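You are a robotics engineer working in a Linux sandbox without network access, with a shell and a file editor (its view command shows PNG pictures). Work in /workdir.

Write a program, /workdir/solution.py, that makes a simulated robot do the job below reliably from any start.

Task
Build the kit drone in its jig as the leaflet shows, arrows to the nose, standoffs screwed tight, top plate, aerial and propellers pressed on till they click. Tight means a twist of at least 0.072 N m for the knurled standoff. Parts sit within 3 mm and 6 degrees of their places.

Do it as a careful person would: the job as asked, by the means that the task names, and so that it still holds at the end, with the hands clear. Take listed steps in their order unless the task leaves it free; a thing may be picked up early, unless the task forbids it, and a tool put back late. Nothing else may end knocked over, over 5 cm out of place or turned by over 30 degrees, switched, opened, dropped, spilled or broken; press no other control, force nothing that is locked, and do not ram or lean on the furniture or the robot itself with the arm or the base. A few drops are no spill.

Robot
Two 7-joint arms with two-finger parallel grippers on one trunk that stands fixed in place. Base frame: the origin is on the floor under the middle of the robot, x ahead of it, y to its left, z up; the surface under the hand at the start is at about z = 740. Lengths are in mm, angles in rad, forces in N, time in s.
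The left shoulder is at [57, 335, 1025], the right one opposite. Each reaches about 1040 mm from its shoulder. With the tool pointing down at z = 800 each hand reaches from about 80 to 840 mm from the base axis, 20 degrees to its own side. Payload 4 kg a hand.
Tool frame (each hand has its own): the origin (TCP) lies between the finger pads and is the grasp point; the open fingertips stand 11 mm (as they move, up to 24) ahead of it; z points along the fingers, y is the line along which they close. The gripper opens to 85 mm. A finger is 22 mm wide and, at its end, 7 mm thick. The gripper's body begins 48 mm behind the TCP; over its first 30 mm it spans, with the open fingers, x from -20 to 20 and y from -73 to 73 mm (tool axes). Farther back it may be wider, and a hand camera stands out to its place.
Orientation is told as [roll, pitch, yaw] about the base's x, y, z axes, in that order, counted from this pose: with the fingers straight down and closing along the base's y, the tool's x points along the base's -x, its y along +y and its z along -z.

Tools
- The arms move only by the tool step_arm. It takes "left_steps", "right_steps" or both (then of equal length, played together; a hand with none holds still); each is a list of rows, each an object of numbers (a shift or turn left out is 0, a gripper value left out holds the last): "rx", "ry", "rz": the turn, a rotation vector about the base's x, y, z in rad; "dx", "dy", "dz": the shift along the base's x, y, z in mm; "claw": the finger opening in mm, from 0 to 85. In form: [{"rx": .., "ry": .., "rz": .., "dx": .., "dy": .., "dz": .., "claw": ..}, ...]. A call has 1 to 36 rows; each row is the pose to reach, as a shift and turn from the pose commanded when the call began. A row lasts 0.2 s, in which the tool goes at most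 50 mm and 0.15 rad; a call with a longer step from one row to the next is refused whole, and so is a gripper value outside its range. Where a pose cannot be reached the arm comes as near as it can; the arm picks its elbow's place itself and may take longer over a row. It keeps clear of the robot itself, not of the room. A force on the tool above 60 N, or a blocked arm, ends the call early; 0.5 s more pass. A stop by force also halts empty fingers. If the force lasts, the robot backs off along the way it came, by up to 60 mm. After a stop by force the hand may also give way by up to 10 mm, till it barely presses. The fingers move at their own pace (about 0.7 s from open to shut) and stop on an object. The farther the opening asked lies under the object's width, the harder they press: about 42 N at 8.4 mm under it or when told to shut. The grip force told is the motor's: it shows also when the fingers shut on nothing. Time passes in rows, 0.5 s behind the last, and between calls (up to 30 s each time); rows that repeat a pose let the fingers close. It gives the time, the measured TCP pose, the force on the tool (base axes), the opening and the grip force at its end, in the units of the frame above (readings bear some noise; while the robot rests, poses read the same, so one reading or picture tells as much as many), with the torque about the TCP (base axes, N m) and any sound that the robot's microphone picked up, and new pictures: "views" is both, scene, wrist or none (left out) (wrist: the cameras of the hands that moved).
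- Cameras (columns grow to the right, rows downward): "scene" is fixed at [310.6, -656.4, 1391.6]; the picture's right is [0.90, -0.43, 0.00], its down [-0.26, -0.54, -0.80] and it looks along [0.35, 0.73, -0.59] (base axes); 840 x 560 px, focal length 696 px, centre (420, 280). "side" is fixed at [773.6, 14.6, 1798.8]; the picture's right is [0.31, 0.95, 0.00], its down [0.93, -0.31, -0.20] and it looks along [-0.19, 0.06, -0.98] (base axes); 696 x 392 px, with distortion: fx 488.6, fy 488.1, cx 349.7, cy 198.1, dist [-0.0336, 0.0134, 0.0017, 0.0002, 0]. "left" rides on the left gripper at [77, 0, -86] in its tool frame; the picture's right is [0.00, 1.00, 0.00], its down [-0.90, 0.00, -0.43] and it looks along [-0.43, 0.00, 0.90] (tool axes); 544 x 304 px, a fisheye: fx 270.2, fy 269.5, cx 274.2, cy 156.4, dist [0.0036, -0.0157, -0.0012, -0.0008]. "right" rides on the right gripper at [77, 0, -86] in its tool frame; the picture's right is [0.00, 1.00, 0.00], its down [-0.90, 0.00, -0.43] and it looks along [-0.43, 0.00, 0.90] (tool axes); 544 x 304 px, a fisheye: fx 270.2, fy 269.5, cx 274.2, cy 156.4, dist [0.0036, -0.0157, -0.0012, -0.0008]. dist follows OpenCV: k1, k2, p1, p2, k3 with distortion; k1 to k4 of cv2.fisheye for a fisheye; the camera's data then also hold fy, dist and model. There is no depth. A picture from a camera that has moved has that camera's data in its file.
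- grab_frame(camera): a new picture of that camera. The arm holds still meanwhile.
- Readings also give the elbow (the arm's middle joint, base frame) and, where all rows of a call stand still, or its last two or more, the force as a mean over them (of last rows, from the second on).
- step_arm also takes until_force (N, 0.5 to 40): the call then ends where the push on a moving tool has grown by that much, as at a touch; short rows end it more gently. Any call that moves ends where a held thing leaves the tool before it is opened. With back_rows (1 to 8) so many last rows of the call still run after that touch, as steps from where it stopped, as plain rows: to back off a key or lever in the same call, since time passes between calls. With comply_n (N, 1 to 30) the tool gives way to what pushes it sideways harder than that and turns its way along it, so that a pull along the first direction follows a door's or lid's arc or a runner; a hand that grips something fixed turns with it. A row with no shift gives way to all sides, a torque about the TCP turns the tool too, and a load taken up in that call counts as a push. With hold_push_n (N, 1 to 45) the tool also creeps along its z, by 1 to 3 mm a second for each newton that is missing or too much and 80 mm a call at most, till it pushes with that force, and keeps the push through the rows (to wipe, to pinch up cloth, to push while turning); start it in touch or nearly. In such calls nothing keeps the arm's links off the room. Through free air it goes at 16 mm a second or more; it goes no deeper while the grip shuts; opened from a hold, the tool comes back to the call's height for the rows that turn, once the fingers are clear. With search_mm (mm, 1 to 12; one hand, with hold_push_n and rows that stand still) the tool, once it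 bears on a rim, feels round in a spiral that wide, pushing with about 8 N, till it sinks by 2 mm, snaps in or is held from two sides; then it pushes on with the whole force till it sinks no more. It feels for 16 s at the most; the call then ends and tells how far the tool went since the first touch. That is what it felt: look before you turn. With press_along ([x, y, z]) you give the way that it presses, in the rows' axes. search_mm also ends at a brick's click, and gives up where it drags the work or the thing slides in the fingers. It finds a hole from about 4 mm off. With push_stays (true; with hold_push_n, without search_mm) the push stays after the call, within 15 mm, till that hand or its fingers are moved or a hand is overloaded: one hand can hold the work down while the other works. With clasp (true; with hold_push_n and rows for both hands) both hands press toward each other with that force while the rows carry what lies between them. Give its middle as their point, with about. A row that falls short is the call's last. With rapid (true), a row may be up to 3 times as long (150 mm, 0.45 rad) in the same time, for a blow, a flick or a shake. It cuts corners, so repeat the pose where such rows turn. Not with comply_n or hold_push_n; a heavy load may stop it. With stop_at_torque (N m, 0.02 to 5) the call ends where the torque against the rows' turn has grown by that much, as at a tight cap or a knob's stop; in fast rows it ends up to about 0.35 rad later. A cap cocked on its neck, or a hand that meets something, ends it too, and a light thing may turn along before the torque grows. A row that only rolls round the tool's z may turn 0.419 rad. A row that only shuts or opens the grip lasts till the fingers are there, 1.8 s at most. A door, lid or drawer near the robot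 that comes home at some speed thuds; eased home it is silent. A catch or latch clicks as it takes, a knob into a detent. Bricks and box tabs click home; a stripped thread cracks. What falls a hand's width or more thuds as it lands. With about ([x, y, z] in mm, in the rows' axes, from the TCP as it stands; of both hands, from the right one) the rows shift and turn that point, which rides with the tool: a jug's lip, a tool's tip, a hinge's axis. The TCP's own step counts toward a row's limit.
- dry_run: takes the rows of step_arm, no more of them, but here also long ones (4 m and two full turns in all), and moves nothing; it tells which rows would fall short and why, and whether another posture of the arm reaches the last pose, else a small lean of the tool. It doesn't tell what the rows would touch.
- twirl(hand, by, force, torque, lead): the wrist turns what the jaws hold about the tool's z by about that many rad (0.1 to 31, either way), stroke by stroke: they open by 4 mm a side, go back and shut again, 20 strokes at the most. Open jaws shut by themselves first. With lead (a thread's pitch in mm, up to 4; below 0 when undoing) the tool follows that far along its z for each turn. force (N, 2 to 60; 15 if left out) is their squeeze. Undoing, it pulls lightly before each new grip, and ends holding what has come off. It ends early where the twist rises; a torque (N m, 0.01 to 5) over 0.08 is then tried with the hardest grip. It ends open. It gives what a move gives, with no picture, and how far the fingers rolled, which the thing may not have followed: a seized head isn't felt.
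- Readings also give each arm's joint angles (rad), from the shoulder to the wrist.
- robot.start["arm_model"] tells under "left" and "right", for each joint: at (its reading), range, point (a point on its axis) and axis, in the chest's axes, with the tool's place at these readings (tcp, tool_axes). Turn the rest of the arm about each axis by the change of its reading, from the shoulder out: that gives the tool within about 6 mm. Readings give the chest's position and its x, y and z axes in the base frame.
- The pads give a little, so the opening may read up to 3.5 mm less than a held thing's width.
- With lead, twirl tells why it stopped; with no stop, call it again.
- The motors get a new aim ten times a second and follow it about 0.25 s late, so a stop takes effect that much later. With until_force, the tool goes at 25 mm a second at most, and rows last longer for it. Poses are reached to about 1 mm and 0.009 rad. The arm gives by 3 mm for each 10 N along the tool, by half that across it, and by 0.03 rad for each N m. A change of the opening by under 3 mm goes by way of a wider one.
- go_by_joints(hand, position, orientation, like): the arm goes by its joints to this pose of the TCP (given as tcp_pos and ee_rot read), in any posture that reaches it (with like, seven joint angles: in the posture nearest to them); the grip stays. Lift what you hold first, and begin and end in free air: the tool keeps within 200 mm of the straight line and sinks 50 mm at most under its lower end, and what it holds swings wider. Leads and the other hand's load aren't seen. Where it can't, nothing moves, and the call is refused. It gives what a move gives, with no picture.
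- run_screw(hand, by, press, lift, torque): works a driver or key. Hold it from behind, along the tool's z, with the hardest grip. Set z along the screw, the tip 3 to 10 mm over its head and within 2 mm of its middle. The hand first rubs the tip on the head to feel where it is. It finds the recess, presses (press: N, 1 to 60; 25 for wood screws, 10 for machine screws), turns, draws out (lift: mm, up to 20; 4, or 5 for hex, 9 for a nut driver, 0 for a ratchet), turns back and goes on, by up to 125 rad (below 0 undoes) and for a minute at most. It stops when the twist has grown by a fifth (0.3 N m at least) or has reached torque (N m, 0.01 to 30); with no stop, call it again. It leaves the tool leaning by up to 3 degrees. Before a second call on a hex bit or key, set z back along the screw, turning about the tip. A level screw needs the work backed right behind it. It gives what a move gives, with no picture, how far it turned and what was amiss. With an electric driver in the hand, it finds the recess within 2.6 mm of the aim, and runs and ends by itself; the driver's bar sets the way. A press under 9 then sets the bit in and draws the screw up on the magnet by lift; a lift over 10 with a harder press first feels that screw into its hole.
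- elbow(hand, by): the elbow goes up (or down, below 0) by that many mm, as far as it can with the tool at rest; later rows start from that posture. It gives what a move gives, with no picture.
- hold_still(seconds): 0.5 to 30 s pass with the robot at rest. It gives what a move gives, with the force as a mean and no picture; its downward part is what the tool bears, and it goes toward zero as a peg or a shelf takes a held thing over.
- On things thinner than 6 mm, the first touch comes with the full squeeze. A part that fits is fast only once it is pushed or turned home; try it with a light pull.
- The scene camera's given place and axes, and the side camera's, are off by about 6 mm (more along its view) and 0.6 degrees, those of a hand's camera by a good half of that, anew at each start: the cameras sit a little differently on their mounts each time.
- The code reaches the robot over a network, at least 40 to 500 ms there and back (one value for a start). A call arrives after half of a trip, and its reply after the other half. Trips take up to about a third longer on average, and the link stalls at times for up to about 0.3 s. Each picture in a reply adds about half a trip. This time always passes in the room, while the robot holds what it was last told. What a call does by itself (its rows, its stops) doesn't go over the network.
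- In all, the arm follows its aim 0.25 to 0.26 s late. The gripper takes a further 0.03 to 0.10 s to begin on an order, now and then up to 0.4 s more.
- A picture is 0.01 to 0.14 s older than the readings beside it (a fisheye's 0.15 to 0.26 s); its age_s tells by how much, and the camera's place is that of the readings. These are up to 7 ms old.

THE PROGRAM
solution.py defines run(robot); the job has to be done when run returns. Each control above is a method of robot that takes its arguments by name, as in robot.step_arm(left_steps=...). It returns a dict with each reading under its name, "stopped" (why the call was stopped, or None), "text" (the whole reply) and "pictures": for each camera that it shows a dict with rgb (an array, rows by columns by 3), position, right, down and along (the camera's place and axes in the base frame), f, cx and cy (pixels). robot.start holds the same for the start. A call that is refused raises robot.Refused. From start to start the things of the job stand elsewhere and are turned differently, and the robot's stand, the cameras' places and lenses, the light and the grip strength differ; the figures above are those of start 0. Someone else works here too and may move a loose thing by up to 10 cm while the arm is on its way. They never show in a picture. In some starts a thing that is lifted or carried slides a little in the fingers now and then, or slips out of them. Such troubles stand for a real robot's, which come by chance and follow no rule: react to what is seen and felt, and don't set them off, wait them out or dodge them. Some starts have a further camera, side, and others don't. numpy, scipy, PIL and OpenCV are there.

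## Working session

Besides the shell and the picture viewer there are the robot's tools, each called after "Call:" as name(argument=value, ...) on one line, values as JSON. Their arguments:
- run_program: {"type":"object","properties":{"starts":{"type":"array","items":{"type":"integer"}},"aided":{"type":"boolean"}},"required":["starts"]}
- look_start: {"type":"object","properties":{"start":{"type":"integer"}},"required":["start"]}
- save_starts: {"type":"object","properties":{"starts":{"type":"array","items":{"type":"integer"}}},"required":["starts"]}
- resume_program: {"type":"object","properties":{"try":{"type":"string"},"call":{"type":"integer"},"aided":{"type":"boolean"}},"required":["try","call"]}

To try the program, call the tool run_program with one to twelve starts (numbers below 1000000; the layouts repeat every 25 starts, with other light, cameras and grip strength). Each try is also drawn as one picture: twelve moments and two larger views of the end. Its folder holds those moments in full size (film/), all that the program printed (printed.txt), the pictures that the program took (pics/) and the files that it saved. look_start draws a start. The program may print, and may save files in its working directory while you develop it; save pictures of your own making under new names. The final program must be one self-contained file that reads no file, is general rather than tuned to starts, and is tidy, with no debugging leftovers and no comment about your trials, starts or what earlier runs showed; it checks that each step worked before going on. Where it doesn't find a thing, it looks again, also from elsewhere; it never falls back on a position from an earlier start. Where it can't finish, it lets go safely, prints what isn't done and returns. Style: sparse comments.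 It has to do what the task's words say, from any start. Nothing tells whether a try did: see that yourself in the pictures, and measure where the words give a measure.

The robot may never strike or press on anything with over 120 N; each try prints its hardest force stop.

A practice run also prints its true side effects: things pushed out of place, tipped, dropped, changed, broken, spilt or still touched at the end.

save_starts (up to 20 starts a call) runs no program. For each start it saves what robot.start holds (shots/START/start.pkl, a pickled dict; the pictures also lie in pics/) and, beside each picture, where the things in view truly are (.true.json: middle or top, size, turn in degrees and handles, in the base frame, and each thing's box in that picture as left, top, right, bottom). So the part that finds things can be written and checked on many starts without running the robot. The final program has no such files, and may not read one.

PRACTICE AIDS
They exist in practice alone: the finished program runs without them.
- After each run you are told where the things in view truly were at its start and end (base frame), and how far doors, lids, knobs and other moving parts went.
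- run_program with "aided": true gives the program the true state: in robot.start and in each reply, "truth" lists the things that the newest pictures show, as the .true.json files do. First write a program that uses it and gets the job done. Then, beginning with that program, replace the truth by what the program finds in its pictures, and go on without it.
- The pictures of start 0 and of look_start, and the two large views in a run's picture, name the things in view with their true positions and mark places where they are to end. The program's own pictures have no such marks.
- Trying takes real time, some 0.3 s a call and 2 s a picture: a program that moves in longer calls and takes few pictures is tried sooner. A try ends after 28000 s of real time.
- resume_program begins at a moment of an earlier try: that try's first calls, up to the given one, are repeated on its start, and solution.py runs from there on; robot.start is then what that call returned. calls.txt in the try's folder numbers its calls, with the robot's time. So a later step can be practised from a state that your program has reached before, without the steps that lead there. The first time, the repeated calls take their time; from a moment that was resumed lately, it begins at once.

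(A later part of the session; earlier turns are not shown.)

```bash
cd /workdir && cat src/h_build.py
```

```text
# ---------------------------------------------------------------- taking hold

PITCHES = (0, 0.15, -0.15, 0.3, -0.3, 0.45, -0.45, 0.62, -0.62, 0.785, -0.785)


class Grip:
    """A hold on a part: where the tool takes it, its pose in the tool frame, its width, and the room it needs."""

    def __init__(self, part, take, held, width, span, cost):
        self.part, self.take, self.held, self.seen = part, take, held, held
        self.width, self.span, self.cost = width, span, cost

    def tool(self, T):
        return T @ inverse(self.held)


def pinches(part, sites):
    """The grips on a part as it lies. A blade turns flat between the pads and rolls its propeller with it."""
    shape = part.kind.shape
    floor = apply(part.pose, shape.corners)[:, 2].min() + 1.2
    for (middle, axis, width, bite), sign, pitch in itertools.product(sites, (1, -1), PITCHES):
        T, span = part.pose, width
        y, at = sign * T[:3, :3] @ axis, apply(T, middle)
        if not width:
            across = unit(np.cross(T[:3, 0], Z))
            across *= np.sign(across @ y)
            T, y, span = pose(at, turn(swing(y, across))) @ pose(-at) @ T, across, round(3 + 13 * abs(y[2]))
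        if abs(y[2]) > 0.62:
            continue
        z = unit(y * y[2] - Z)
        R = np.column_stack([np.cross(y, z), y, z]) @ turn(Y * pitch)
        for corner in (7, 0) if abs(pitch) > 0.7 else (7,):
            tip = at + R @ (corner * np.clip(R[2, 0] / 0.6, -1, 1), 0, bite)
            lowest = tip[2] - 11.2 * abs(R[2, 0])
            tip += z / z[2] * max(at[2] + bite * z[2] - lowest, floor - lowest + (width / 2 + 11) * abs(y[2]))
            take = pose(tip - R[:, 2] * fingertip(width), R)
            if gap(hand_boxes(span + 2, span + 7), take, apply(part.pose, shape.cloud)) > -2 * (not width):
                held = inverse(take) @ T
                hidden = ramp(-apply(held, shape.middle)[0], 10, 60)
                again = sum(ramp(norm(offset(held, old) / [20, 20, 20, 1, 1, 1]), 0.6, 0) for old in part.tried)
                yield Grip(part, take, held, width, span, 1.2 * abs(pitch) + 2 * abs(y[2]) + hidden + 0.5 * again)


def laid(grip):
    """The pose in which a held part is left on the origin, as nearly upright as the hand can lean."""
    shape, lean = grip.part.kind.shape, swing(-Z, grip.held[:3, 2])
    tool = pose(rot=DOWN @ turn(-unit(lean) * min(norm(lean), 0.79)))
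    T = tool @ grip.held
    low = min(apply(T, shape.corners)[:, 2].min(),
              apply(tool, box_corners(hand_boxes(grip.width + 2, grip.width + 7)))[:, 2].min() - 1)
    return pose(-np.r_[apply(T, shape.middle)[:2], low]) @ T


def layings(grip, spots):
    T = laid(grip)
    return [flat(*spot, yaw) @ T for spot in spots for yaw in np.arange(12) * np.pi / 6]


class Room:
    """Judges tool poses by the arm's reach and by the room that the things about leave for the hand."""

    def __init__(self, bench, part):
        self.floor, self.cloud, self.rough, self.known = bench.floor, bench.cloud(part), bench.rough, {}
        self.tall = self.rough[self.rough[:, 2] > self.floor + 35]

    def judge(self, T, width):
        """The cost of opening the fingers here, and how wide to open them."""
        key = (width, *T.round(2).ravel())
            self.known[key] = np.inf, width + 7
            cloud = self.cloud[norm(self.cloud - T[:3, 3]) < 160]
            for extra, cost in ((14, 0), (10, 0.1), (7, 0.3), (4, 1)):
                boxes = hand_boxes(width + 2, width + extra)
                if apply(T, box_corners(boxes))[:, 2].min() > self.floor + 0.4 and gap(boxes, T, cloud) > 0.3:
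                    tight = 1.5 * ramp(gap(boxes, T, cloud - 3 * Z), 3, 0)
                    cost += tight + 0.5 * ramp(gap(boxes, T, self.rough), 3, -4) + crowding(boxes, T, self.tall, 10)
                    self.known[key] = min(self.known[key], (cost, width + extra))
                    if not tight:
                        break

    def cost(self, hand, T, width):
        strain = max(hand.strain(T), hand.strain(raised(T, 30))) + 3 * ramp(T[1, 3] * hand.side, -180, -330)
        return strain + self.judge(T, width)[0] if strain < np.inf else strain


def plan(bench, grips, goals_for, most=np.inf):
    """The easiest hand, grip and goal, given the goals that each grip allows; None if all cost too much."""
    grips = list(grips)
    if not grips:
        return None
    room, best = Room(bench, grips[0].part), None
    starts = [(grip.cost + room.cost(hand, grip.take, grip.span) + 0.1 * hand.parked, hand, grip)
              for hand in bench.hands for grip in grips]
    for cost, hand, grip in sorted(starts, key=lambda start: start[0]):
        roll = hand.posture(grip.take).roll
        cost += 0.03 * abs(roll - hand.roll)
        for goal in goals_for(grip) if cost < most else ():
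            T = grip.tool(goal)
            total = cost + 0.03 * abs(hand.posture(T).roll - roll)
            if total < most:
                total += room.cost(hand, T, grip.width)
                if total < most:
                    most, best = total, (hand, grip, goal)
    if best:  # DEV
        note("plan", grip.part.kind.name, best[0].name, f"{most:.2f} {best[1].cost:.2f} w={best[1].width}")  # DEV
    return best


# ---------------------------------------------------------------- building

TRIES, TIGHT = 12, 0.11
PECKS = [(0, 0), (0, 0)] + [(r * np.cos(a), r * np.sin(a)) for r in (1.3, 2.4) for a in np.arange(4) * 2.4 + r]


class Seat:
    """A part's place on the drone. Below rim above it the part meets its guides; below engaged it is in them."""

    def __init__(self, kind, place, rim, engaged, force, base=None):
        self.kind, self.place, self.rim, self.engaged, self.force = kind, place, rim, engaged, force
        self.base, self.part = base, None
        self.clicks = kind in (TOP, AERIAL, *PROPELLERS.values())

    def goals(self, jig):
        return [jig @ self.place @ flat(0, 0, 0, yaw) for yaw in np.arange(0, 6.2, self.kind.spin or np.pi / 8)]

    def miss(self, jig, T):
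        """How far a pose is off this seat: sideways, upward and by angle."""
        miss = min((offset(goal, T) for goal in self.goals(jig)), key=lambda miss: norm(miss[3:]))
        return norm(miss[:2]), miss[2], norm(miss[3:] if self.kind.spin else miss[3:5])


def build_order():
    paint = {corner: BLUE if corner[0] == corner[1] else ORANGE for corner in CORNERS}
    plate = Seat(BOTTOM, pose(), 6, 1.5, 6)
    arms = {c: Seat(ARMS[paint[c]], arm_seat(*c), 15.7, 2, 12, plate) for c in CORNERS}
    return [plate, *arms.values(),
            *(Seat(POST, arm_seat(*c, PLATE + ARM), 10.7, 6.2, 6, plate) for c in CORNERS),
            Seat(BOARDS[GREEN], pose(Z * PLATE), 18.7, 2, 10, plate),
            Seat(BOARDS[RED], pose(Z * (PLATE + BOARD)), 10.7, 2, 10, plate),
            Seat(CAMERA, pose((CRADLE_X, 0, PLATE)), 8.5, 2, 6, plate),
            Seat(TOP, pose(Z * (PLATE + ARM + STANDOFF + 0.5)), 6.5, 3, 8, plate),
            Seat(AERIAL, pose((SOCKET_X, 0, SOCKET - 10)), 10, 8.2, 4, plate),
            *(Seat(PROPELLERS[paint[c]], arm_seat(*c) @ pose((ARM_LENGTH, 0, BELL)), 10.7, 6.5, 4, arms[c])
              for c in sorted(CORNERS, key=lambda c: paint[c] == BLUE))]


def fit_held(view, grip, held):
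    """Refines a part's pose between the pads, in the tool frame. Gives pose and support."""
    spread = (2, 1, 0.03, 0.003, 0.1, 0.1 if grip.part.kind.spin else 0.001)
    T, support = fit([view], grip.part.kind.shape, view.tool @ held, spread, (), (5, 3, 2), view.tool[:3, :3])
    return inverse(view.tool) @ T, support


class Builder(Bench):
    def holding(self, hand):
        return abs(hand.opening - hand.load.width) < 4

    def reach_down(self, hand, T, part):
        if not hand.move(T, stride=5, until_force=4) and not hand.near(T, 2, 0.03):
            raise Setback(f"a finger met something beside the {part.kind.name}")

    def take(self, hand, grip):
        """Shuts the fingers on a part, after a last look that it is still there."""
        part, shape, T = grip.part, grip.part.kind.shape, grip.take
        part.tried.append(grip.held)
        self.call_up(hand)
        self.travel(hand, raised(T, 50), Room(self, part).judge(T, grip.span)[1])
        seen, support = fit([hand.look()], shape, part.pose, RESTING, self.beside(part), (4, 2))
        note("hover", part.kind.name, f"{support:.2f}", offset(part.pose, seen) * DEG)  # DEV
        if support < 0.2 or norm(apply(seen, shape.middle) - part.middle) > 2.5:
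            raise Setback(f"the {part.kind.name} has moved")
        self.reach_down(hand, T, part)
        hand.grip(grip.width - 9)
        grip.held = nudged(pose(), offset(pose(), inverse(hand.tool) @ T) * [1, 0, 1, 0, 1, 0]) @ grip.held
        grip.seen, support = fit_held(hand.look(), grip, grip.held)
        note("taken", part.kind.name, f"{support:.2f}", offset(grip.held, grip.seen) * DEG, DEV['held'](part.kind.name, grip.held))  # DEV
        if abs(hand.opening - grip.width) > 4 or (part.upright and grip.width and support < 0.15):
            raise Setback(f"the fingers did not close well on the {part.kind.name}")
        hand.load = grip

    def pick(self, hand, grip):
        self.take(hand, grip)
        if not hand.move(raised(hand.order, 25), stride=5, until_force=15) or not self.holding(hand):
            raise Setback(f"the {grip.part.kind.name} did not come up")
        DEV['picked'](self, hand)  # DEV

    def check_hold(self, hand, view):
        """Makes sure that the part has not slid. The aerial can't be stood down, so its slide is allowed for."""
        grip, kind = hand.load, hand.load.part.kind
        now, support = fit_held(view, grip, grip.seen)
        T = view.tool @ grip.seen
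        moves = abs(Edges(view, kind.shape, T, (), 2).jacobian(T[:3, 3]) @ offset(T, view.tool @ now))
        note("hold", kind.name, f"{support:.2f} {np.percentile(moves, 90):.2f}", DEV['held'](kind.name, grip.seen))  # DEV
        if not self.holding(hand):
            raise Setback(f"the {kind.name} slipped out of the fingers")
        if support < 0.25 or (moves > 1.7).mean() > 0.1:
            guesses = [pose(X * x, turn(Y * pitch)) @ grip.seen for x in (-3, 0, 3) for pitch in np.arange(-4, 5) * 0.05]
            now, support = max((fit_held(view, grip, guess) for guess in guesses if kind is AERIAL),
                               key=lambda found: found[1], default=(now, 0))
            if support < 0.35:
                raise Setback(f"the {kind.name} has slid in the fingers")
            note("slid", f"{support:.2f}", offset(grip.seen, now) * DEG)  # DEV
            grip.held = grip.seen = now

    def sight(self, hand, view, seat, goal):
        """The goal, shifted to where the view shows the part that bears the seat; those have some play."""
        if not seat.base:
            return goal
        base = seat.base.part
        others = self.beside(base) + [(seat.kind.shape, view.tool @ hand.load.held)]
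        T, support = fit([view], base.kind.shape, base.pose, (2, 2, 0.05, 1e-3, 1e-3, 0.03), others, (6, 3, 2))
        if support > 0.35:
            base.pose = T
        miss = offset(self.jig @ seat.place, base.pose @ inverse(seat.base.place) @ seat.place)
        note("sight", f"{support:.2f}", miss * DEG)  # DEV
        return nudged(goal, miss * [1, 1, 0, 0, 0, base.kind is BOTTOM])

    def let_go(self, hand):
        grip = hand.load
        if hand.force[2] > 2:
            hand.play([raised(hand.order, 0.6 * hand.force[2])])
        grip.part.pose, hand.load = hand.tool @ grip.held, None
        hand.grip(Room(self, grip.part).judge(raised(hand.tool, 1), grip.width)[1])
        for _ in range(3 * (abs(hand.tool[2, 1]) > 0.3)):
            hand.move(hand.order @ pose(Z * -5))
            hand.grip(hand.opening + 9)
        hand.move(hand.order @ pose(Z * -35), stride=9)

    def put_down(self, hand, goal):
        T = hand.load.tool(goal)
        self.travel(hand, raised(T, 20))
        hand.move(raised(T, -1), stride=2.5, until_force=3)
        self.let_go(hand)

    def lay_aside(self, hand):
        """Puts what the hand holds on a free spot, upright if it can."""
        grip = hand.load
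        grip.part.pose, room = hand.tool @ grip.held, Room(self, grip.part)
        self.put_down(hand, min(layings(grip, self.free_spots(grip.part)), key=lambda T: room.cost(
            hand, grip.tool(T), grip.width) + 0.1 * abs(hand.posture(grip.tool(T)).roll - hand.roll)))
        grip.part.tried.clear()

    def fetch(self, part):
        """Brings a part that is awkward to take onto a free spot, upright."""
        grips, spots, middle = list(pinches(part, part.kind.fetches)), self.free_spots(part), part.kind.shape.middle
        for grip in grips:
            T = laid(grip)
            grip.cost += 4 * norm(swing(T[:3, 2], Z)) + abs(apply(T, middle)[2] - middle[2]) / 8
        way = plan(self, grips, lambda grip: layings(grip, spots))
        if way is None:
            raise Setback(f"there is no way to take the {part.kind.name}")
        hand, grip, goal = way
        self.pick(hand, grip)
        self.put_down(hand, goal)
        part.tried.clear()

    def insert(self, hand, seat, goal):
        """Lowers the held part into its guides, feeling for them if it lands on their rim."""
        grip = hand.load
        self.travel(hand, raised(grip.tool(goal), seat.rim + 12))
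        for shift in PECKS:
            view = hand.look()
            self.check_hold(hand, view)
            T = pose((*shift, 0)) @ grip.tool(self.sight(hand, view, seat, goal))
            hand.move(raised(T, seat.rim + 3), stride=4, until_force=seat.force)
            hand.move(raised(T, -3), stride=1.2, until_force=seat.force)
            note("peck", seat.kind.name, np.array(shift), offset(T, hand.tool)[:3], hand.force, self.link.state.get("heard"))  # DEV
            if offset(T, hand.tool)[2] < seat.engaged and self.holding(hand):
                return
            hand.move(raised(T, seat.rim + 8), stride=8)
        raise Setback(f"the {seat.kind.name} did not go in")

    def press(self, hand, clicks):
        """Pushes straight down in small steps until more clicks have been heard, then takes the push off."""
        start = hand.tool
        spot = start[:2, 3]
        for _ in range(14):
            force = hand.force
            if force[2] > 21 or self.link.clicks > clicks:
                break
            shift = (spot - hand.tool[:2, 3] + 0.3 * force[:2] * (norm(force[:2]) > 1.5)
                     - 0.6 * unit(spot - hand.shoulder[:2]) * (force[2] > 2))
            hand.play([pose((*shift, -3)) @ hand.order])
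        hand.move(raised(start, hand.tool[2, 3] - start[2, 3]), stride=5)

    def screw(self, part, point):
        """Spins a standoff down its stud in long strokes, then tightens it. Tells whether it is tight."""
        T = aim(point + Z * (15 + fingertip(12)), 0)
        hand = min(self.hands, key=lambda h: h.strain(h.rolled(T, np.pi)) + 0.3 * h.parked)
        T = hand.rolled(T, 2 * np.pi - 0.5)
        self.call_up(hand)
        self.travel(hand, raised(T, 30), 22)
        self.reach_down(hand, T, part)

        def stroke(way):
            return [hand.order @ flat(0, 0, 0, way * 0.405 * k) for k in range(14)]

        for _ in range(10):
            if not hand.play(stroke(1), 8.5, stop_at_torque=0.04):
                break
            hand.play(stroke(-1) + [T], 19)
        note("strokes", _)  # DEV
        for _ in range(4):
            reply = self.link.call("twirl", hand=hand.name, by=6, force=25, torque=TIGHT, lead=0.8)
            note("screw", reply["stopped"], reply.get("fingers rolled"))  # DEV
            hand.rebase()
            if "torque asked" in reply["text"]:
                break
            hand.move(aim(T[:3, 3], lean_and_yaw(hand.order)[1]))
        hand.move(raised(hand.order, 35), stride=12)
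        return "torque asked" in reply["text"]

    def inspect(self, part, seat):
        """Measures a placed part, and tells whether it sits where it should."""
        goal = min(seat.goals(self.jig), key=lambda goal: norm(offset(goal, part.pose)[3:]))
        point = apply(goal, part.kind.shape.middle)
        views = self.look_twice(self.nearest_hand(point), point)
        score, part.pose = Search(part.kind, views, self.things(part), self.table).measure(goal, views)
        note("inspect", part.kind.name, f"{score:.2f}", offset(goal, part.pose) * DEG)  # DEV
        aside, above, angle = seat.miss(self.jig, part.pose)
        return score > (0.36 if part.kind is CAMERA else LIKELY) and aside < 3 and abs(above) < 2 and angle < 0.09

    def attempt(self, seat):
        """One step toward filling a seat: a look round, a fetch, or the fitting itself."""
        kind, goals = seat.kind, seat.goals(self.jig)
        loose = [part for part in self.parts if part.kind is kind and not part.fitted]
        if self.stale or not loose:
            return self.look_round()
        part = min(loose, key=lambda p: norm(p.middle - goals[0][:3, 3]))
        way = plan(self, pinches(part, kind.grips), lambda _: goals, 3)
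        hand = way[0] if way else self.nearest_hand(part.middle)
        self.locate(part, hand, way and hand.posture(way[1].take).roll)

        aside, above, angle = seat.miss(self.jig, part.pose)
        caught, clicks = aside < 4 and above < seat.engaged and part.upright, self.link.clicks
        if caught and seat.clicks and angle < 0.5:
            way = plan(self, pinches(part, kind.grips), lambda _: [part.pose])
            if not way:
                raise Setback(f"there is no way to press the {kind.name}")
            hand, grip, goal = way
            self.take(hand, grip)
        elif not (caught and kind is POST):
            most = np.inf if kind is AERIAL else 2.5 * part.upright
            way = plan(self, pinches(part, kind.grips), lambda _: goals, most)
            if not way:
                return self.fetch(part)
            hand, grip, goal = way
            self.pick(hand, grip)
            self.insert(hand, seat, goal)
        if seat.clicks:
            self.press(hand, clicks)
            if seat.base.kind is not BOTTOM:
                # An arm swings a little on its pins; its propeller is the handle to centre it by.
                hand.move(pose(offset(hand.order, grip.tool(goal))[:3] * (1, 1, 0)) @ hand.order, until_force=4)
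        if hand.load:
            self.let_go(hand)

        tight = kind is not POST or self.screw(part, (seat.base.part.pose @ seat.place)[:3, 3])
        if (self.inspect(part, seat) and tight) or (seat.clicks and self.link.clicks > clicks):
            seat.part, part.fitted = part, True

    def recover(self):
        """Leaves both hands empty and clear of the work."""
        for hand in self.hands * 3:
            with contextlib.suppress(Setback):
                if hand.load and self.holding(hand) and "left the tool" not in str(self.link.state.get("stopped")):
                    self.lay_aside(hand)
        for hand in self.hands:
            if hand.load and self.holding(hand):
                hand.move(raised(hand.order, self.floor + 40 - hand.order[2, 3]), stride=5, until_force=3)
            if hand.load:
                part = hand.load.part
                part.pose, hand.load = hand.tool @ hand.load.held, None
                part.pose[2, 3] = self.floor + 5
            if hand.tool[2, 3] < self.floor + 130:
                hand.grip(hand.opening + 12)
                hand.move(hand.order @ pose(Z * -40), stride=8)

    def persist(self, step, done):
        """Repeats a step until it is done, looking round afresh after every third setback."""
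        setbacks = 0
        for _ in range(TRIES):
            try:
                step()
            except Setback as setback:
                print(f"Setback: {setback}.")
                note("SETBACK", setback)  # DEV
                setbacks += 1
                self.stale |= setbacks % 3 == 0
                self.recover()
            if done():
                return True
        return False

    def build(self, seats):
        if self.persist(self.set_up, lambda: self.jig is not None):
            for seat in seats:
                checkpoint(self, seats, seat)  # DEV
                if not self.persist(lambda: self.attempt(seat), lambda: seat.part):
                    break


def run(robot):
    builder, seats = Builder(robot), build_order()
    builder.build(seats)
    for hand in builder.hands:
        builder.persist(lambda: builder.park(hand), lambda: hand.parked)
    missing = [seat.kind.name for seat in seats if not seat.part]
    print("Not fitted: " + ", ".join(missing) + "." if missing else "The drone is built.")
```

Call:
run_program(starts=[106,114,107], aided=true)

```text
start 106: the program ran to its end; ended at 1748 s after 754 calls; force stops 0; side effects: none; picture: runs/023_start106/film.png
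truly, at the start (base frame, mm): bottom plate middle [731.0, 161.0, 751.0], turned 0.0 degrees; motor arm middle [599.0, 199.0, 756.0], turned -8.0 degrees; motor arm middle [386.0, 175.0, 756.0], turned -93.0 degrees; motor arm middle [535.0, 386.0, 756.0], turned 152.0 degrees; motor arm middle [556.0, 283.0, 756.0], turned -159.0 degrees; motor board middle [631.0, 372.0, 744.0], turned -48.0 degrees; flight controller middle [380.0, 324.0, 744.0], turned 40.0 degrees; flight camera middle [738.0, 318.0, 749.0], turned 141.0 degrees; knurled standoff middle [366.0, 51.0, 756.0], turned -88.0 degrees; knurled standoff middle [649.0, -320.0, 756.0], turned 176.0 degrees; knurled standoff middle [662.0, -69.0, 756.0], turned -96.0 degrees; knurled standoff middle [417.0, -140.0, 756.0], turned 153.0 degrees; top plate middle [726.0, -20.0, 756.0], turned 0.0 degrees; plug-in aerial middle [721.0, -165.0, 784.0], turned -90.0 degrees; push-on propeller middle [515.0, -170.0, 761.0], turned -90.0 degrees; push-on propeller middle [477.0, -170.0, 761.0], turned -90.0 degrees
truly, at the end (base frame, mm): bottom plate middle [564.0, 70.0, 761.0], turned -90.0 degrees; motor arm middle [504.0, 124.0, 769.0], turned 125.0 degrees; motor arm middle [504.0, 17.0, 769.0], turned -124.0 degrees; motor arm middle [618.0, 17.0, 769.0], turned -55.0 degrees; motor arm middle [619.0, 123.0, 769.0], turned 55.0 degrees; motor board middle [561.0, 70.0, 757.0], turned -90.0 degrees; flight controller middle [561.0, 70.0, 765.0], turned -90.0 degrees; flight camera middle [501.0, 71.0, 763.0], turned -90.0 degrees; knurled standoff middle [527.0, 51.0, 774.0], turned -94.0 degrees; knurled standoff middle [595.0, 89.0, 774.0], turned -173.0 degrees; knurled standoff middle [527.0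, 89.0, 774.0], turned -106.0 degrees; knurled standoff middle [595.0, 51.0, 774.0], turned 164.0 degrees; top plate middle [553.0, 70.0, 789.0], turned -91.0 degrees; plug-in aerial middle [625.0, 70.0, 793.0], turned -65.0 degrees; push-on propeller middle [484.0, 152.0, 781.0], turned -56.0 degrees; push-on propeller middle [484.0, -11.0, 781.0], turned -125.0 degrees
Setback: the blue arm has moved.
Setback: the blue propeller has slid in the fingers.
done 18 1743.8 1810 98
The drone is built.

start 114: the program ran to its end; ended at 1722 s after 736 calls; force stops 0; side effects: none; picture: runs/023_start114/film.png
truly, at the start (base frame, mm): bottom plate middle [725.0, 137.0, 751.0], turned -3.0 degrees; motor arm middle [314.0, 75.0, 756.0], turned -32.0 degrees; motor arm middle [558.0, 180.0, 756.0], turned 60.0 degrees; motor arm middle [737.0, 400.0, 756.0], turned -44.0 degrees; motor arm middle [597.0, 307.0, 756.0], turned 164.0 degrees; motor board middle [424.0, 273.0, 744.0], turned 72.0 degrees; flight controller middle [458.0, 378.0, 744.0], turned 4.0 degrees; flight camera middle [899.0, 262.0, 749.0], turned 59.0 degrees; knurled standoff middle [623.0, -238.0, 762.0], turned -116.0 degrees; knurled standoff middle [460.0, -324.0, 756.0], turned -120.0 degrees; knurled standoff middle [405.0, -29.0, 756.0], turned -92.0 degrees; knurled standoff middle [799.0, -313.0, 756.0], turned 79.0 degrees; top plate middle [733.0, -62.0, 756.0], turned 3.0 degrees; plug-in aerial middle [721.0, -215.0, 784.0], turned -90.0 degrees; push-on propeller middle [515.0, -220.0, 761.0], turned -90.0 degrees; push-on propeller middle [477.0, -220.0, 761.0], turned -90.0 degrees
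truly, at the end (base frame, mm): bottom plate middle [564.0, 21.0, 761.0], turned -90.0 degrees; motor arm middle [504.0, 73.0, 769.0], turned 124.0 degrees; motor arm middle [503.0, -32.0, 769.0], turned -126.0 degrees; motor arm middle [620.0, -32.0, 769.0], turned -55.0 degrees; motor arm middle [619.0, 73.0, 769.0], turned 55.0 degrees; motor board middle [561.0, 20.0, 757.0], turned -90.0 degrees; flight controller middle [562.0, 21.0, 765.0], turned -90.0 degrees; flight camera middle [501.0, 21.0, 763.0], turned -90.0 degrees; knurled standoff middle [527.0, 40.0, 774.0], turned -78.0 degrees; knurled standoff middle [595.0, 2.0, 774.0], turned -107.0 degrees; knurled standoff middle [527.0, 2.0, 774.0], turned -95.0 degrees; knurled standoff middle [595.0, 40.0, 774.0], turned 91.0 degrees; top plate middle [553.0, 21.0, 789.0], turned -90.0 degrees; plug-in aerial middle [625.0, 20.0, 794.0], turned -64.0 degrees; push-on propeller middle [485.0, 102.0, 781.0], turned -56.0 degrees; push-on propeller middle [483.0, -60.0, 781.0], turned -125.0 degrees
Setback: the blue arm was not where it had been.
done 18 1698.8 1762 117
The drone is built.

start 107: the program ran to its end; ended at 1860 s after 766 calls; force stops 0; side effects: none; picture: runs/023_start107/film.png
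truly, at the start (base frame, mm): bottom plate middle [772.0, 10.0, 751.0], turned 1.0 degrees; motor arm middle [629.0, 275.0, 756.0], turned 36.0 degrees; motor arm middle [752.0, 247.0, 756.0], turned 168.0 degrees; motor arm middle [652.0, 75.0, 756.0], turned 23.0 degrees; motor arm middle [472.0, 149.0, 756.0], turned -67.0 degrees; motor board middle [696.0, 166.0, 744.0], turned -102.0 degrees; flight controller middle [555.0, 177.0, 744.0], turned 175.0 degrees; flight camera middle [865.0, 217.0, 749.0], turned 90.0 degrees; knurled standoff middle [499.0, -417.0, 756.0], turned -95.0 degrees; knurled standoff middle [749.0, -486.0, 756.0], turned 152.0 degrees; knurled standoff middle [511.0, -212.0, 756.0], turned 153.0 degrees; knurled standoff middle [364.0, -230.0, 756.0], turned -174.0 degrees; top plate middle [773.0, -167.0, 756.0], turned 5.0 degrees; plug-in aerial middle [771.0, -315.0, 784.0], turned -90.0 degrees; push-on propeller middle [565.0, -320.0, 761.0], turned -90.0 degrees; push-on propeller middle [527.0, -320.0, 761.0], turned -90.0 degrees
truly, at the end (base frame, mm): bottom plate middle [615.0, -80.0, 761.0], turned -90.0 degrees; motor arm middle [668.0, -133.0, 769.0], turned -57.0 degrees; motor arm middle [669.0, -27.0, 769.0], turned 56.0 degrees; motor arm middle [554.0, -27.0, 769.0], turned 125.0 degrees; motor arm middle [554.0, -133.0, 769.0], turned -126.0 degrees; motor board middle [612.0, -81.0, 757.0], turned -90.0 degrees; flight controller middle [611.0, -80.0, 765.0], turned -90.0 degrees; flight camera middle [552.0, -80.0, 763.0], turned -89.0 degrees; knurled standoff middle [646.0, -99.0, 774.0], turned -79.0 degrees; knurled standoff middle [646.0, -61.0, 774.0], turned 165.0 degrees; knurled standoff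 middle [578.0, -99.0, 774.0], turned 138.0 degrees; knurled standoff middle [578.0, -61.0, 774.0], turned -168.0 degrees; top plate middle [604.0, -80.0, 789.0], turned -90.0 degrees; plug-in aerial middle [676.0, -80.0, 793.0], turned -66.0 degrees; push-on propeller middle [534.0, 1.0, 781.0], turned -55.0 degrees; push-on propeller middle [534.0, -161.0, 781.0], turned -125.0 degrees
Setback: the top plate has slid in the fingers.
done 18 1855.3 1970 94
The drone is built.
```

View /workdir/runs/023_start106/film.png

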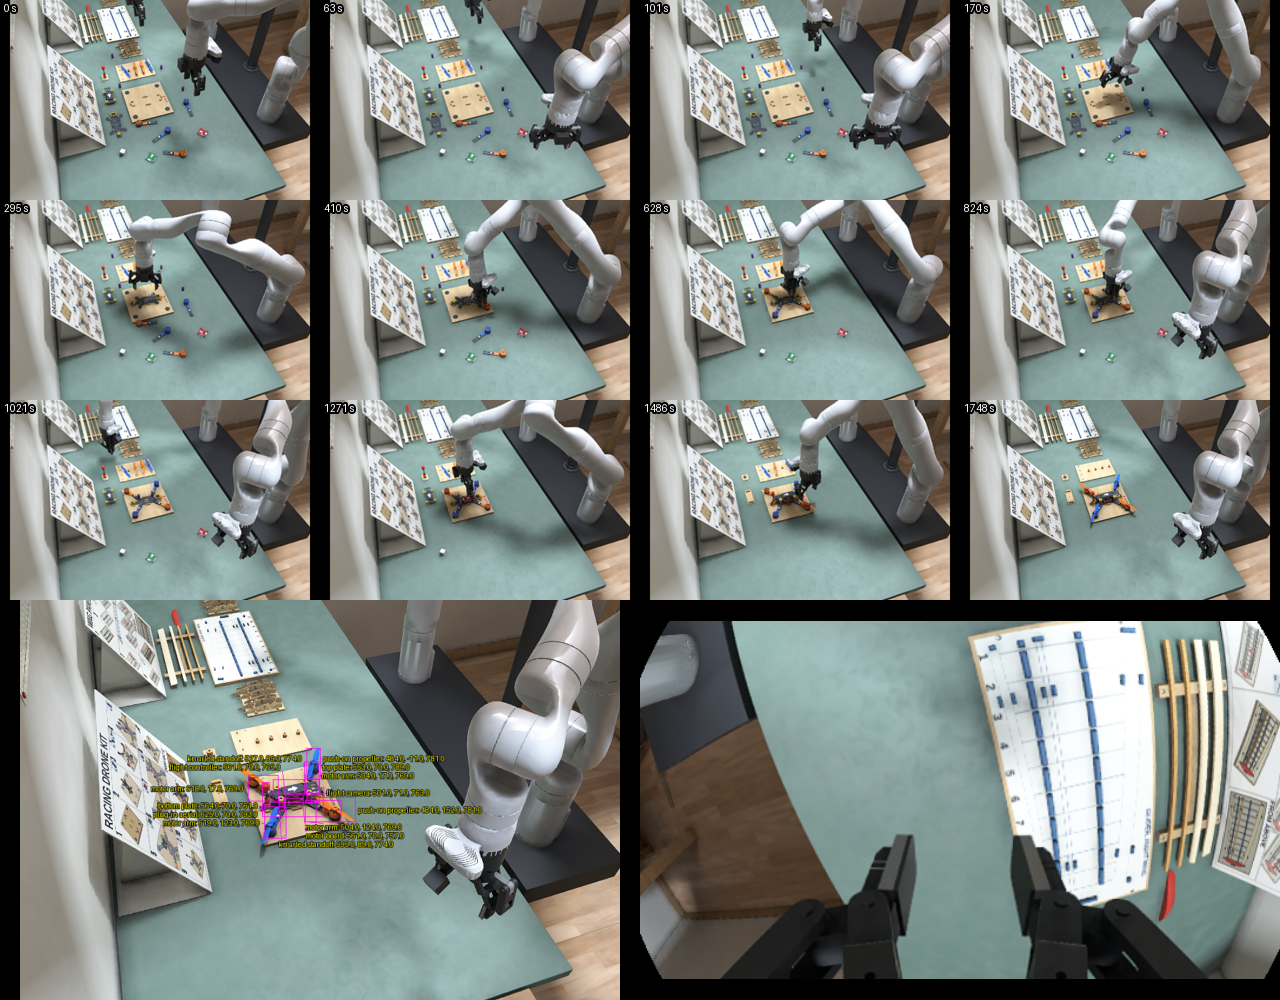

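```bash
cd /workdir; for s in 106 114 107; do echo == $s; grep -E '^# (sight|peck|strokes|screw|inspect|SETBACK|slid)' runs/023_start$s/trace.txt | cut -c1-150 | sed -E 's/ +/ /g' | awk '{printf "%s\n", $0}' | head -90; break; done
```

```text
== 106
# peck bottom plate [0 0] [-0.26 -0.35 0.08] [-1.2 1.5 4.7] None
# inspect bottom plate 0.77 [-0.39 -0.57 0.01 -0.03 0. -0.02]
# SETBACK the blue arm has moved
# sight 0.61 [-0.12 -0.72 -0. -0.03 -0.01 -0.05]
# peck blue arm [0 0] [ 0.26 -0.36 0.03] [-1. 0.9 5.8] None
# inspect blue arm 0.73 [ 0.6 -1.04 0.62 -0. -0.02 -0.23]
# sight 0.61 [ 0.17 -0.26 -0.02 -0.03 -0.01 -0.07]
# peck orange arm [0 0] [-0.37 -0.21 -0.12] [-1.8 0.5 6.3] None
# inspect orange arm 0.73 [ 0.27 -0.61 0.44 0.01 -0.01 0.21]
# sight 0.55 [ 0.74 -0.64 0. -0.03 -0.01 0.84]
# peck orange arm [0 0] [-0.28 -0.25 0.33] [-0.7 0.2 3.4] None
# inspect orange arm 0.76 [ 0.24 -0.82 0.42 -0.04 0. 1.08]
# sight 0.60 [ 0.08 -0.48 0.03 -0.03 -0.02 -0.17]
# peck blue arm [0 0] [0.37 0.13 0.15] [0.4 0.4 4.3] None
# inspect blue arm 0.81 [ 0.11 -0.8 0.9 -0.02 -0.01 -0.27]
# sight 0.58 [ 0.01 -0.46 0.07 -0.03 -0.02 -0.09]
# peck standoff [0 0] [ 0.01 -0.11 4.87] [0. 0.2 0.1] None
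# strokes 7
# screw the twist at the wrist rose to the torque asked for 0.192
# inspect standoff 0.61 [-0.29 -0.24 0.55 -0. -0. -1.16]
# sight 0.54 [-0.58 -0.31 0.08 -0.02 0. 0.33]
# peck standoff [0 0] [0.39 0.33 4.77] [ 1. -0.3 0.3] None
# strokes 7
# screw the twist at the wrist rose to the torque asked for 0.209
# inspect standoff 0.66 [-0.18 -0.4 0.82 0. -0.01 1.18]
# sight 0.66 [-0.16 0.13 0.08 -0.03 0.03 0.32]
# peck standoff [0 0] [ 0.39 -0.24 4.88] [-0.3 -0.6 1.2] None
# strokes 7
# screw the twist at the wrist rose to the torque asked for 0.192
# inspect standoff 0.80 [-0.09 0.04 0.38 0.01 -0. 1.34]
# sight 0.59 [ 0.05 0.14 0.04 -0.02 0.01 0.33]
# peck standoff [0 0] [-0.49 -0.05 4.76] [ 0.8 -0.2 -0.7] None
# strokes 7
# screw the twist at the wrist rose to the torque asked for 0.209
# inspect standoff 0.75 [ 0.46 0.1 0.97 -0. -0.01 1.64]
# sight 0.66 [ 0.51 -0.13 0.06 -0.03 0.05 0.48]
# peck motor board [0 0] [ 0.09 -0.36 -0.18] [-2.4 -0.7 4.6] None
# inspect motor board 0.59 [ 0.51 -0.13 0.77 0.01 0. 0.91]
# sight 0.71 [ 0.31 0.16 0.09 -0.02 0.02 0.35]
# peck flight controller [0 0] [ 0.18 -0.07 0.2 ] [-1.4 0.4 6.3] None
# inspect flight controller 0.71 [ 0.45 0.22 0.43 -0. 0. 0.59]
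# sight 0.55 [-0.03 0.06 0.13 -0.02 0.03 0.17]
# peck camera [0 0] [ 0.15 0.25 -0.21] [-0.8 0. 0.7] None
# inspect camera 0.49 [ 0.02 0.13 -0.09 0.01 -0. 0.26]
# sight 0.59 [ 0.13 0.73 0.09 -0.02 0.02 -0.5 ]
# peck top plate [0 0] [-0.05 -0.31 0.19] [-0.5 -1. 0.6] snap
# inspect top plate 0.78 [-0.02 0.28 0.5 -0.01 0.03 -0.32]
# sight 0.60 [-0.11 0.56 0.06 -0.02 0.03 0.07]
# peck aerial [0 0] [-0.02 0.04 5.32] [-0.6 0.2 -1.4] snap
# inspect aerial 0.73 [-0.2 0.42 -0.35 -0.02 0. 3.49]
# sight 0.59 [-0.59 0.24 0.44 0.01 -0.02 0.23]
# peck orange propeller [0 0] [ 0.05 -0.2 0.51] [0.2 0.1 0. ] snap
# inspect orange propeller 0.64 [-1.06 -0.25 1. -0. -0.01 0.4 ]
# sight 0.65 [ 0.11 0.6 0.44 -0.04 0.02 0.75]
# peck orange propeller [0 0] [0.25 0. 0.63] [0.7 0.8 0.6] snap
# inspect orange propeller 0.60 [ 0.73 0.19 0.43 0. -0.01 0.21]
# sight 0.57 [ 1.65 -1.81 0.61 -0. -0.03 1.4 ]
# peck blue propeller [0 0] [0.03 0.18 0.48] [0.4 0.8 1.2] snap
# inspect blue propeller 0.64 [ 0.6 -0.54 0.46 0.01 -0.01 -0.33]
# SETBACK the blue propeller has slid in the fingers
# sight 0.61 [-0.44 0.77 0.92 -0.01 -0.03 0.7 ]
# peck blue propeller [0 0] [-0.04 -0.57 0.99] [-0.1 -0.7 0.8] snap
# inspect blue propeller 0.68 [ 0.12 -0.17 1.12 0.03 -0.03 -0.4 ]
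```

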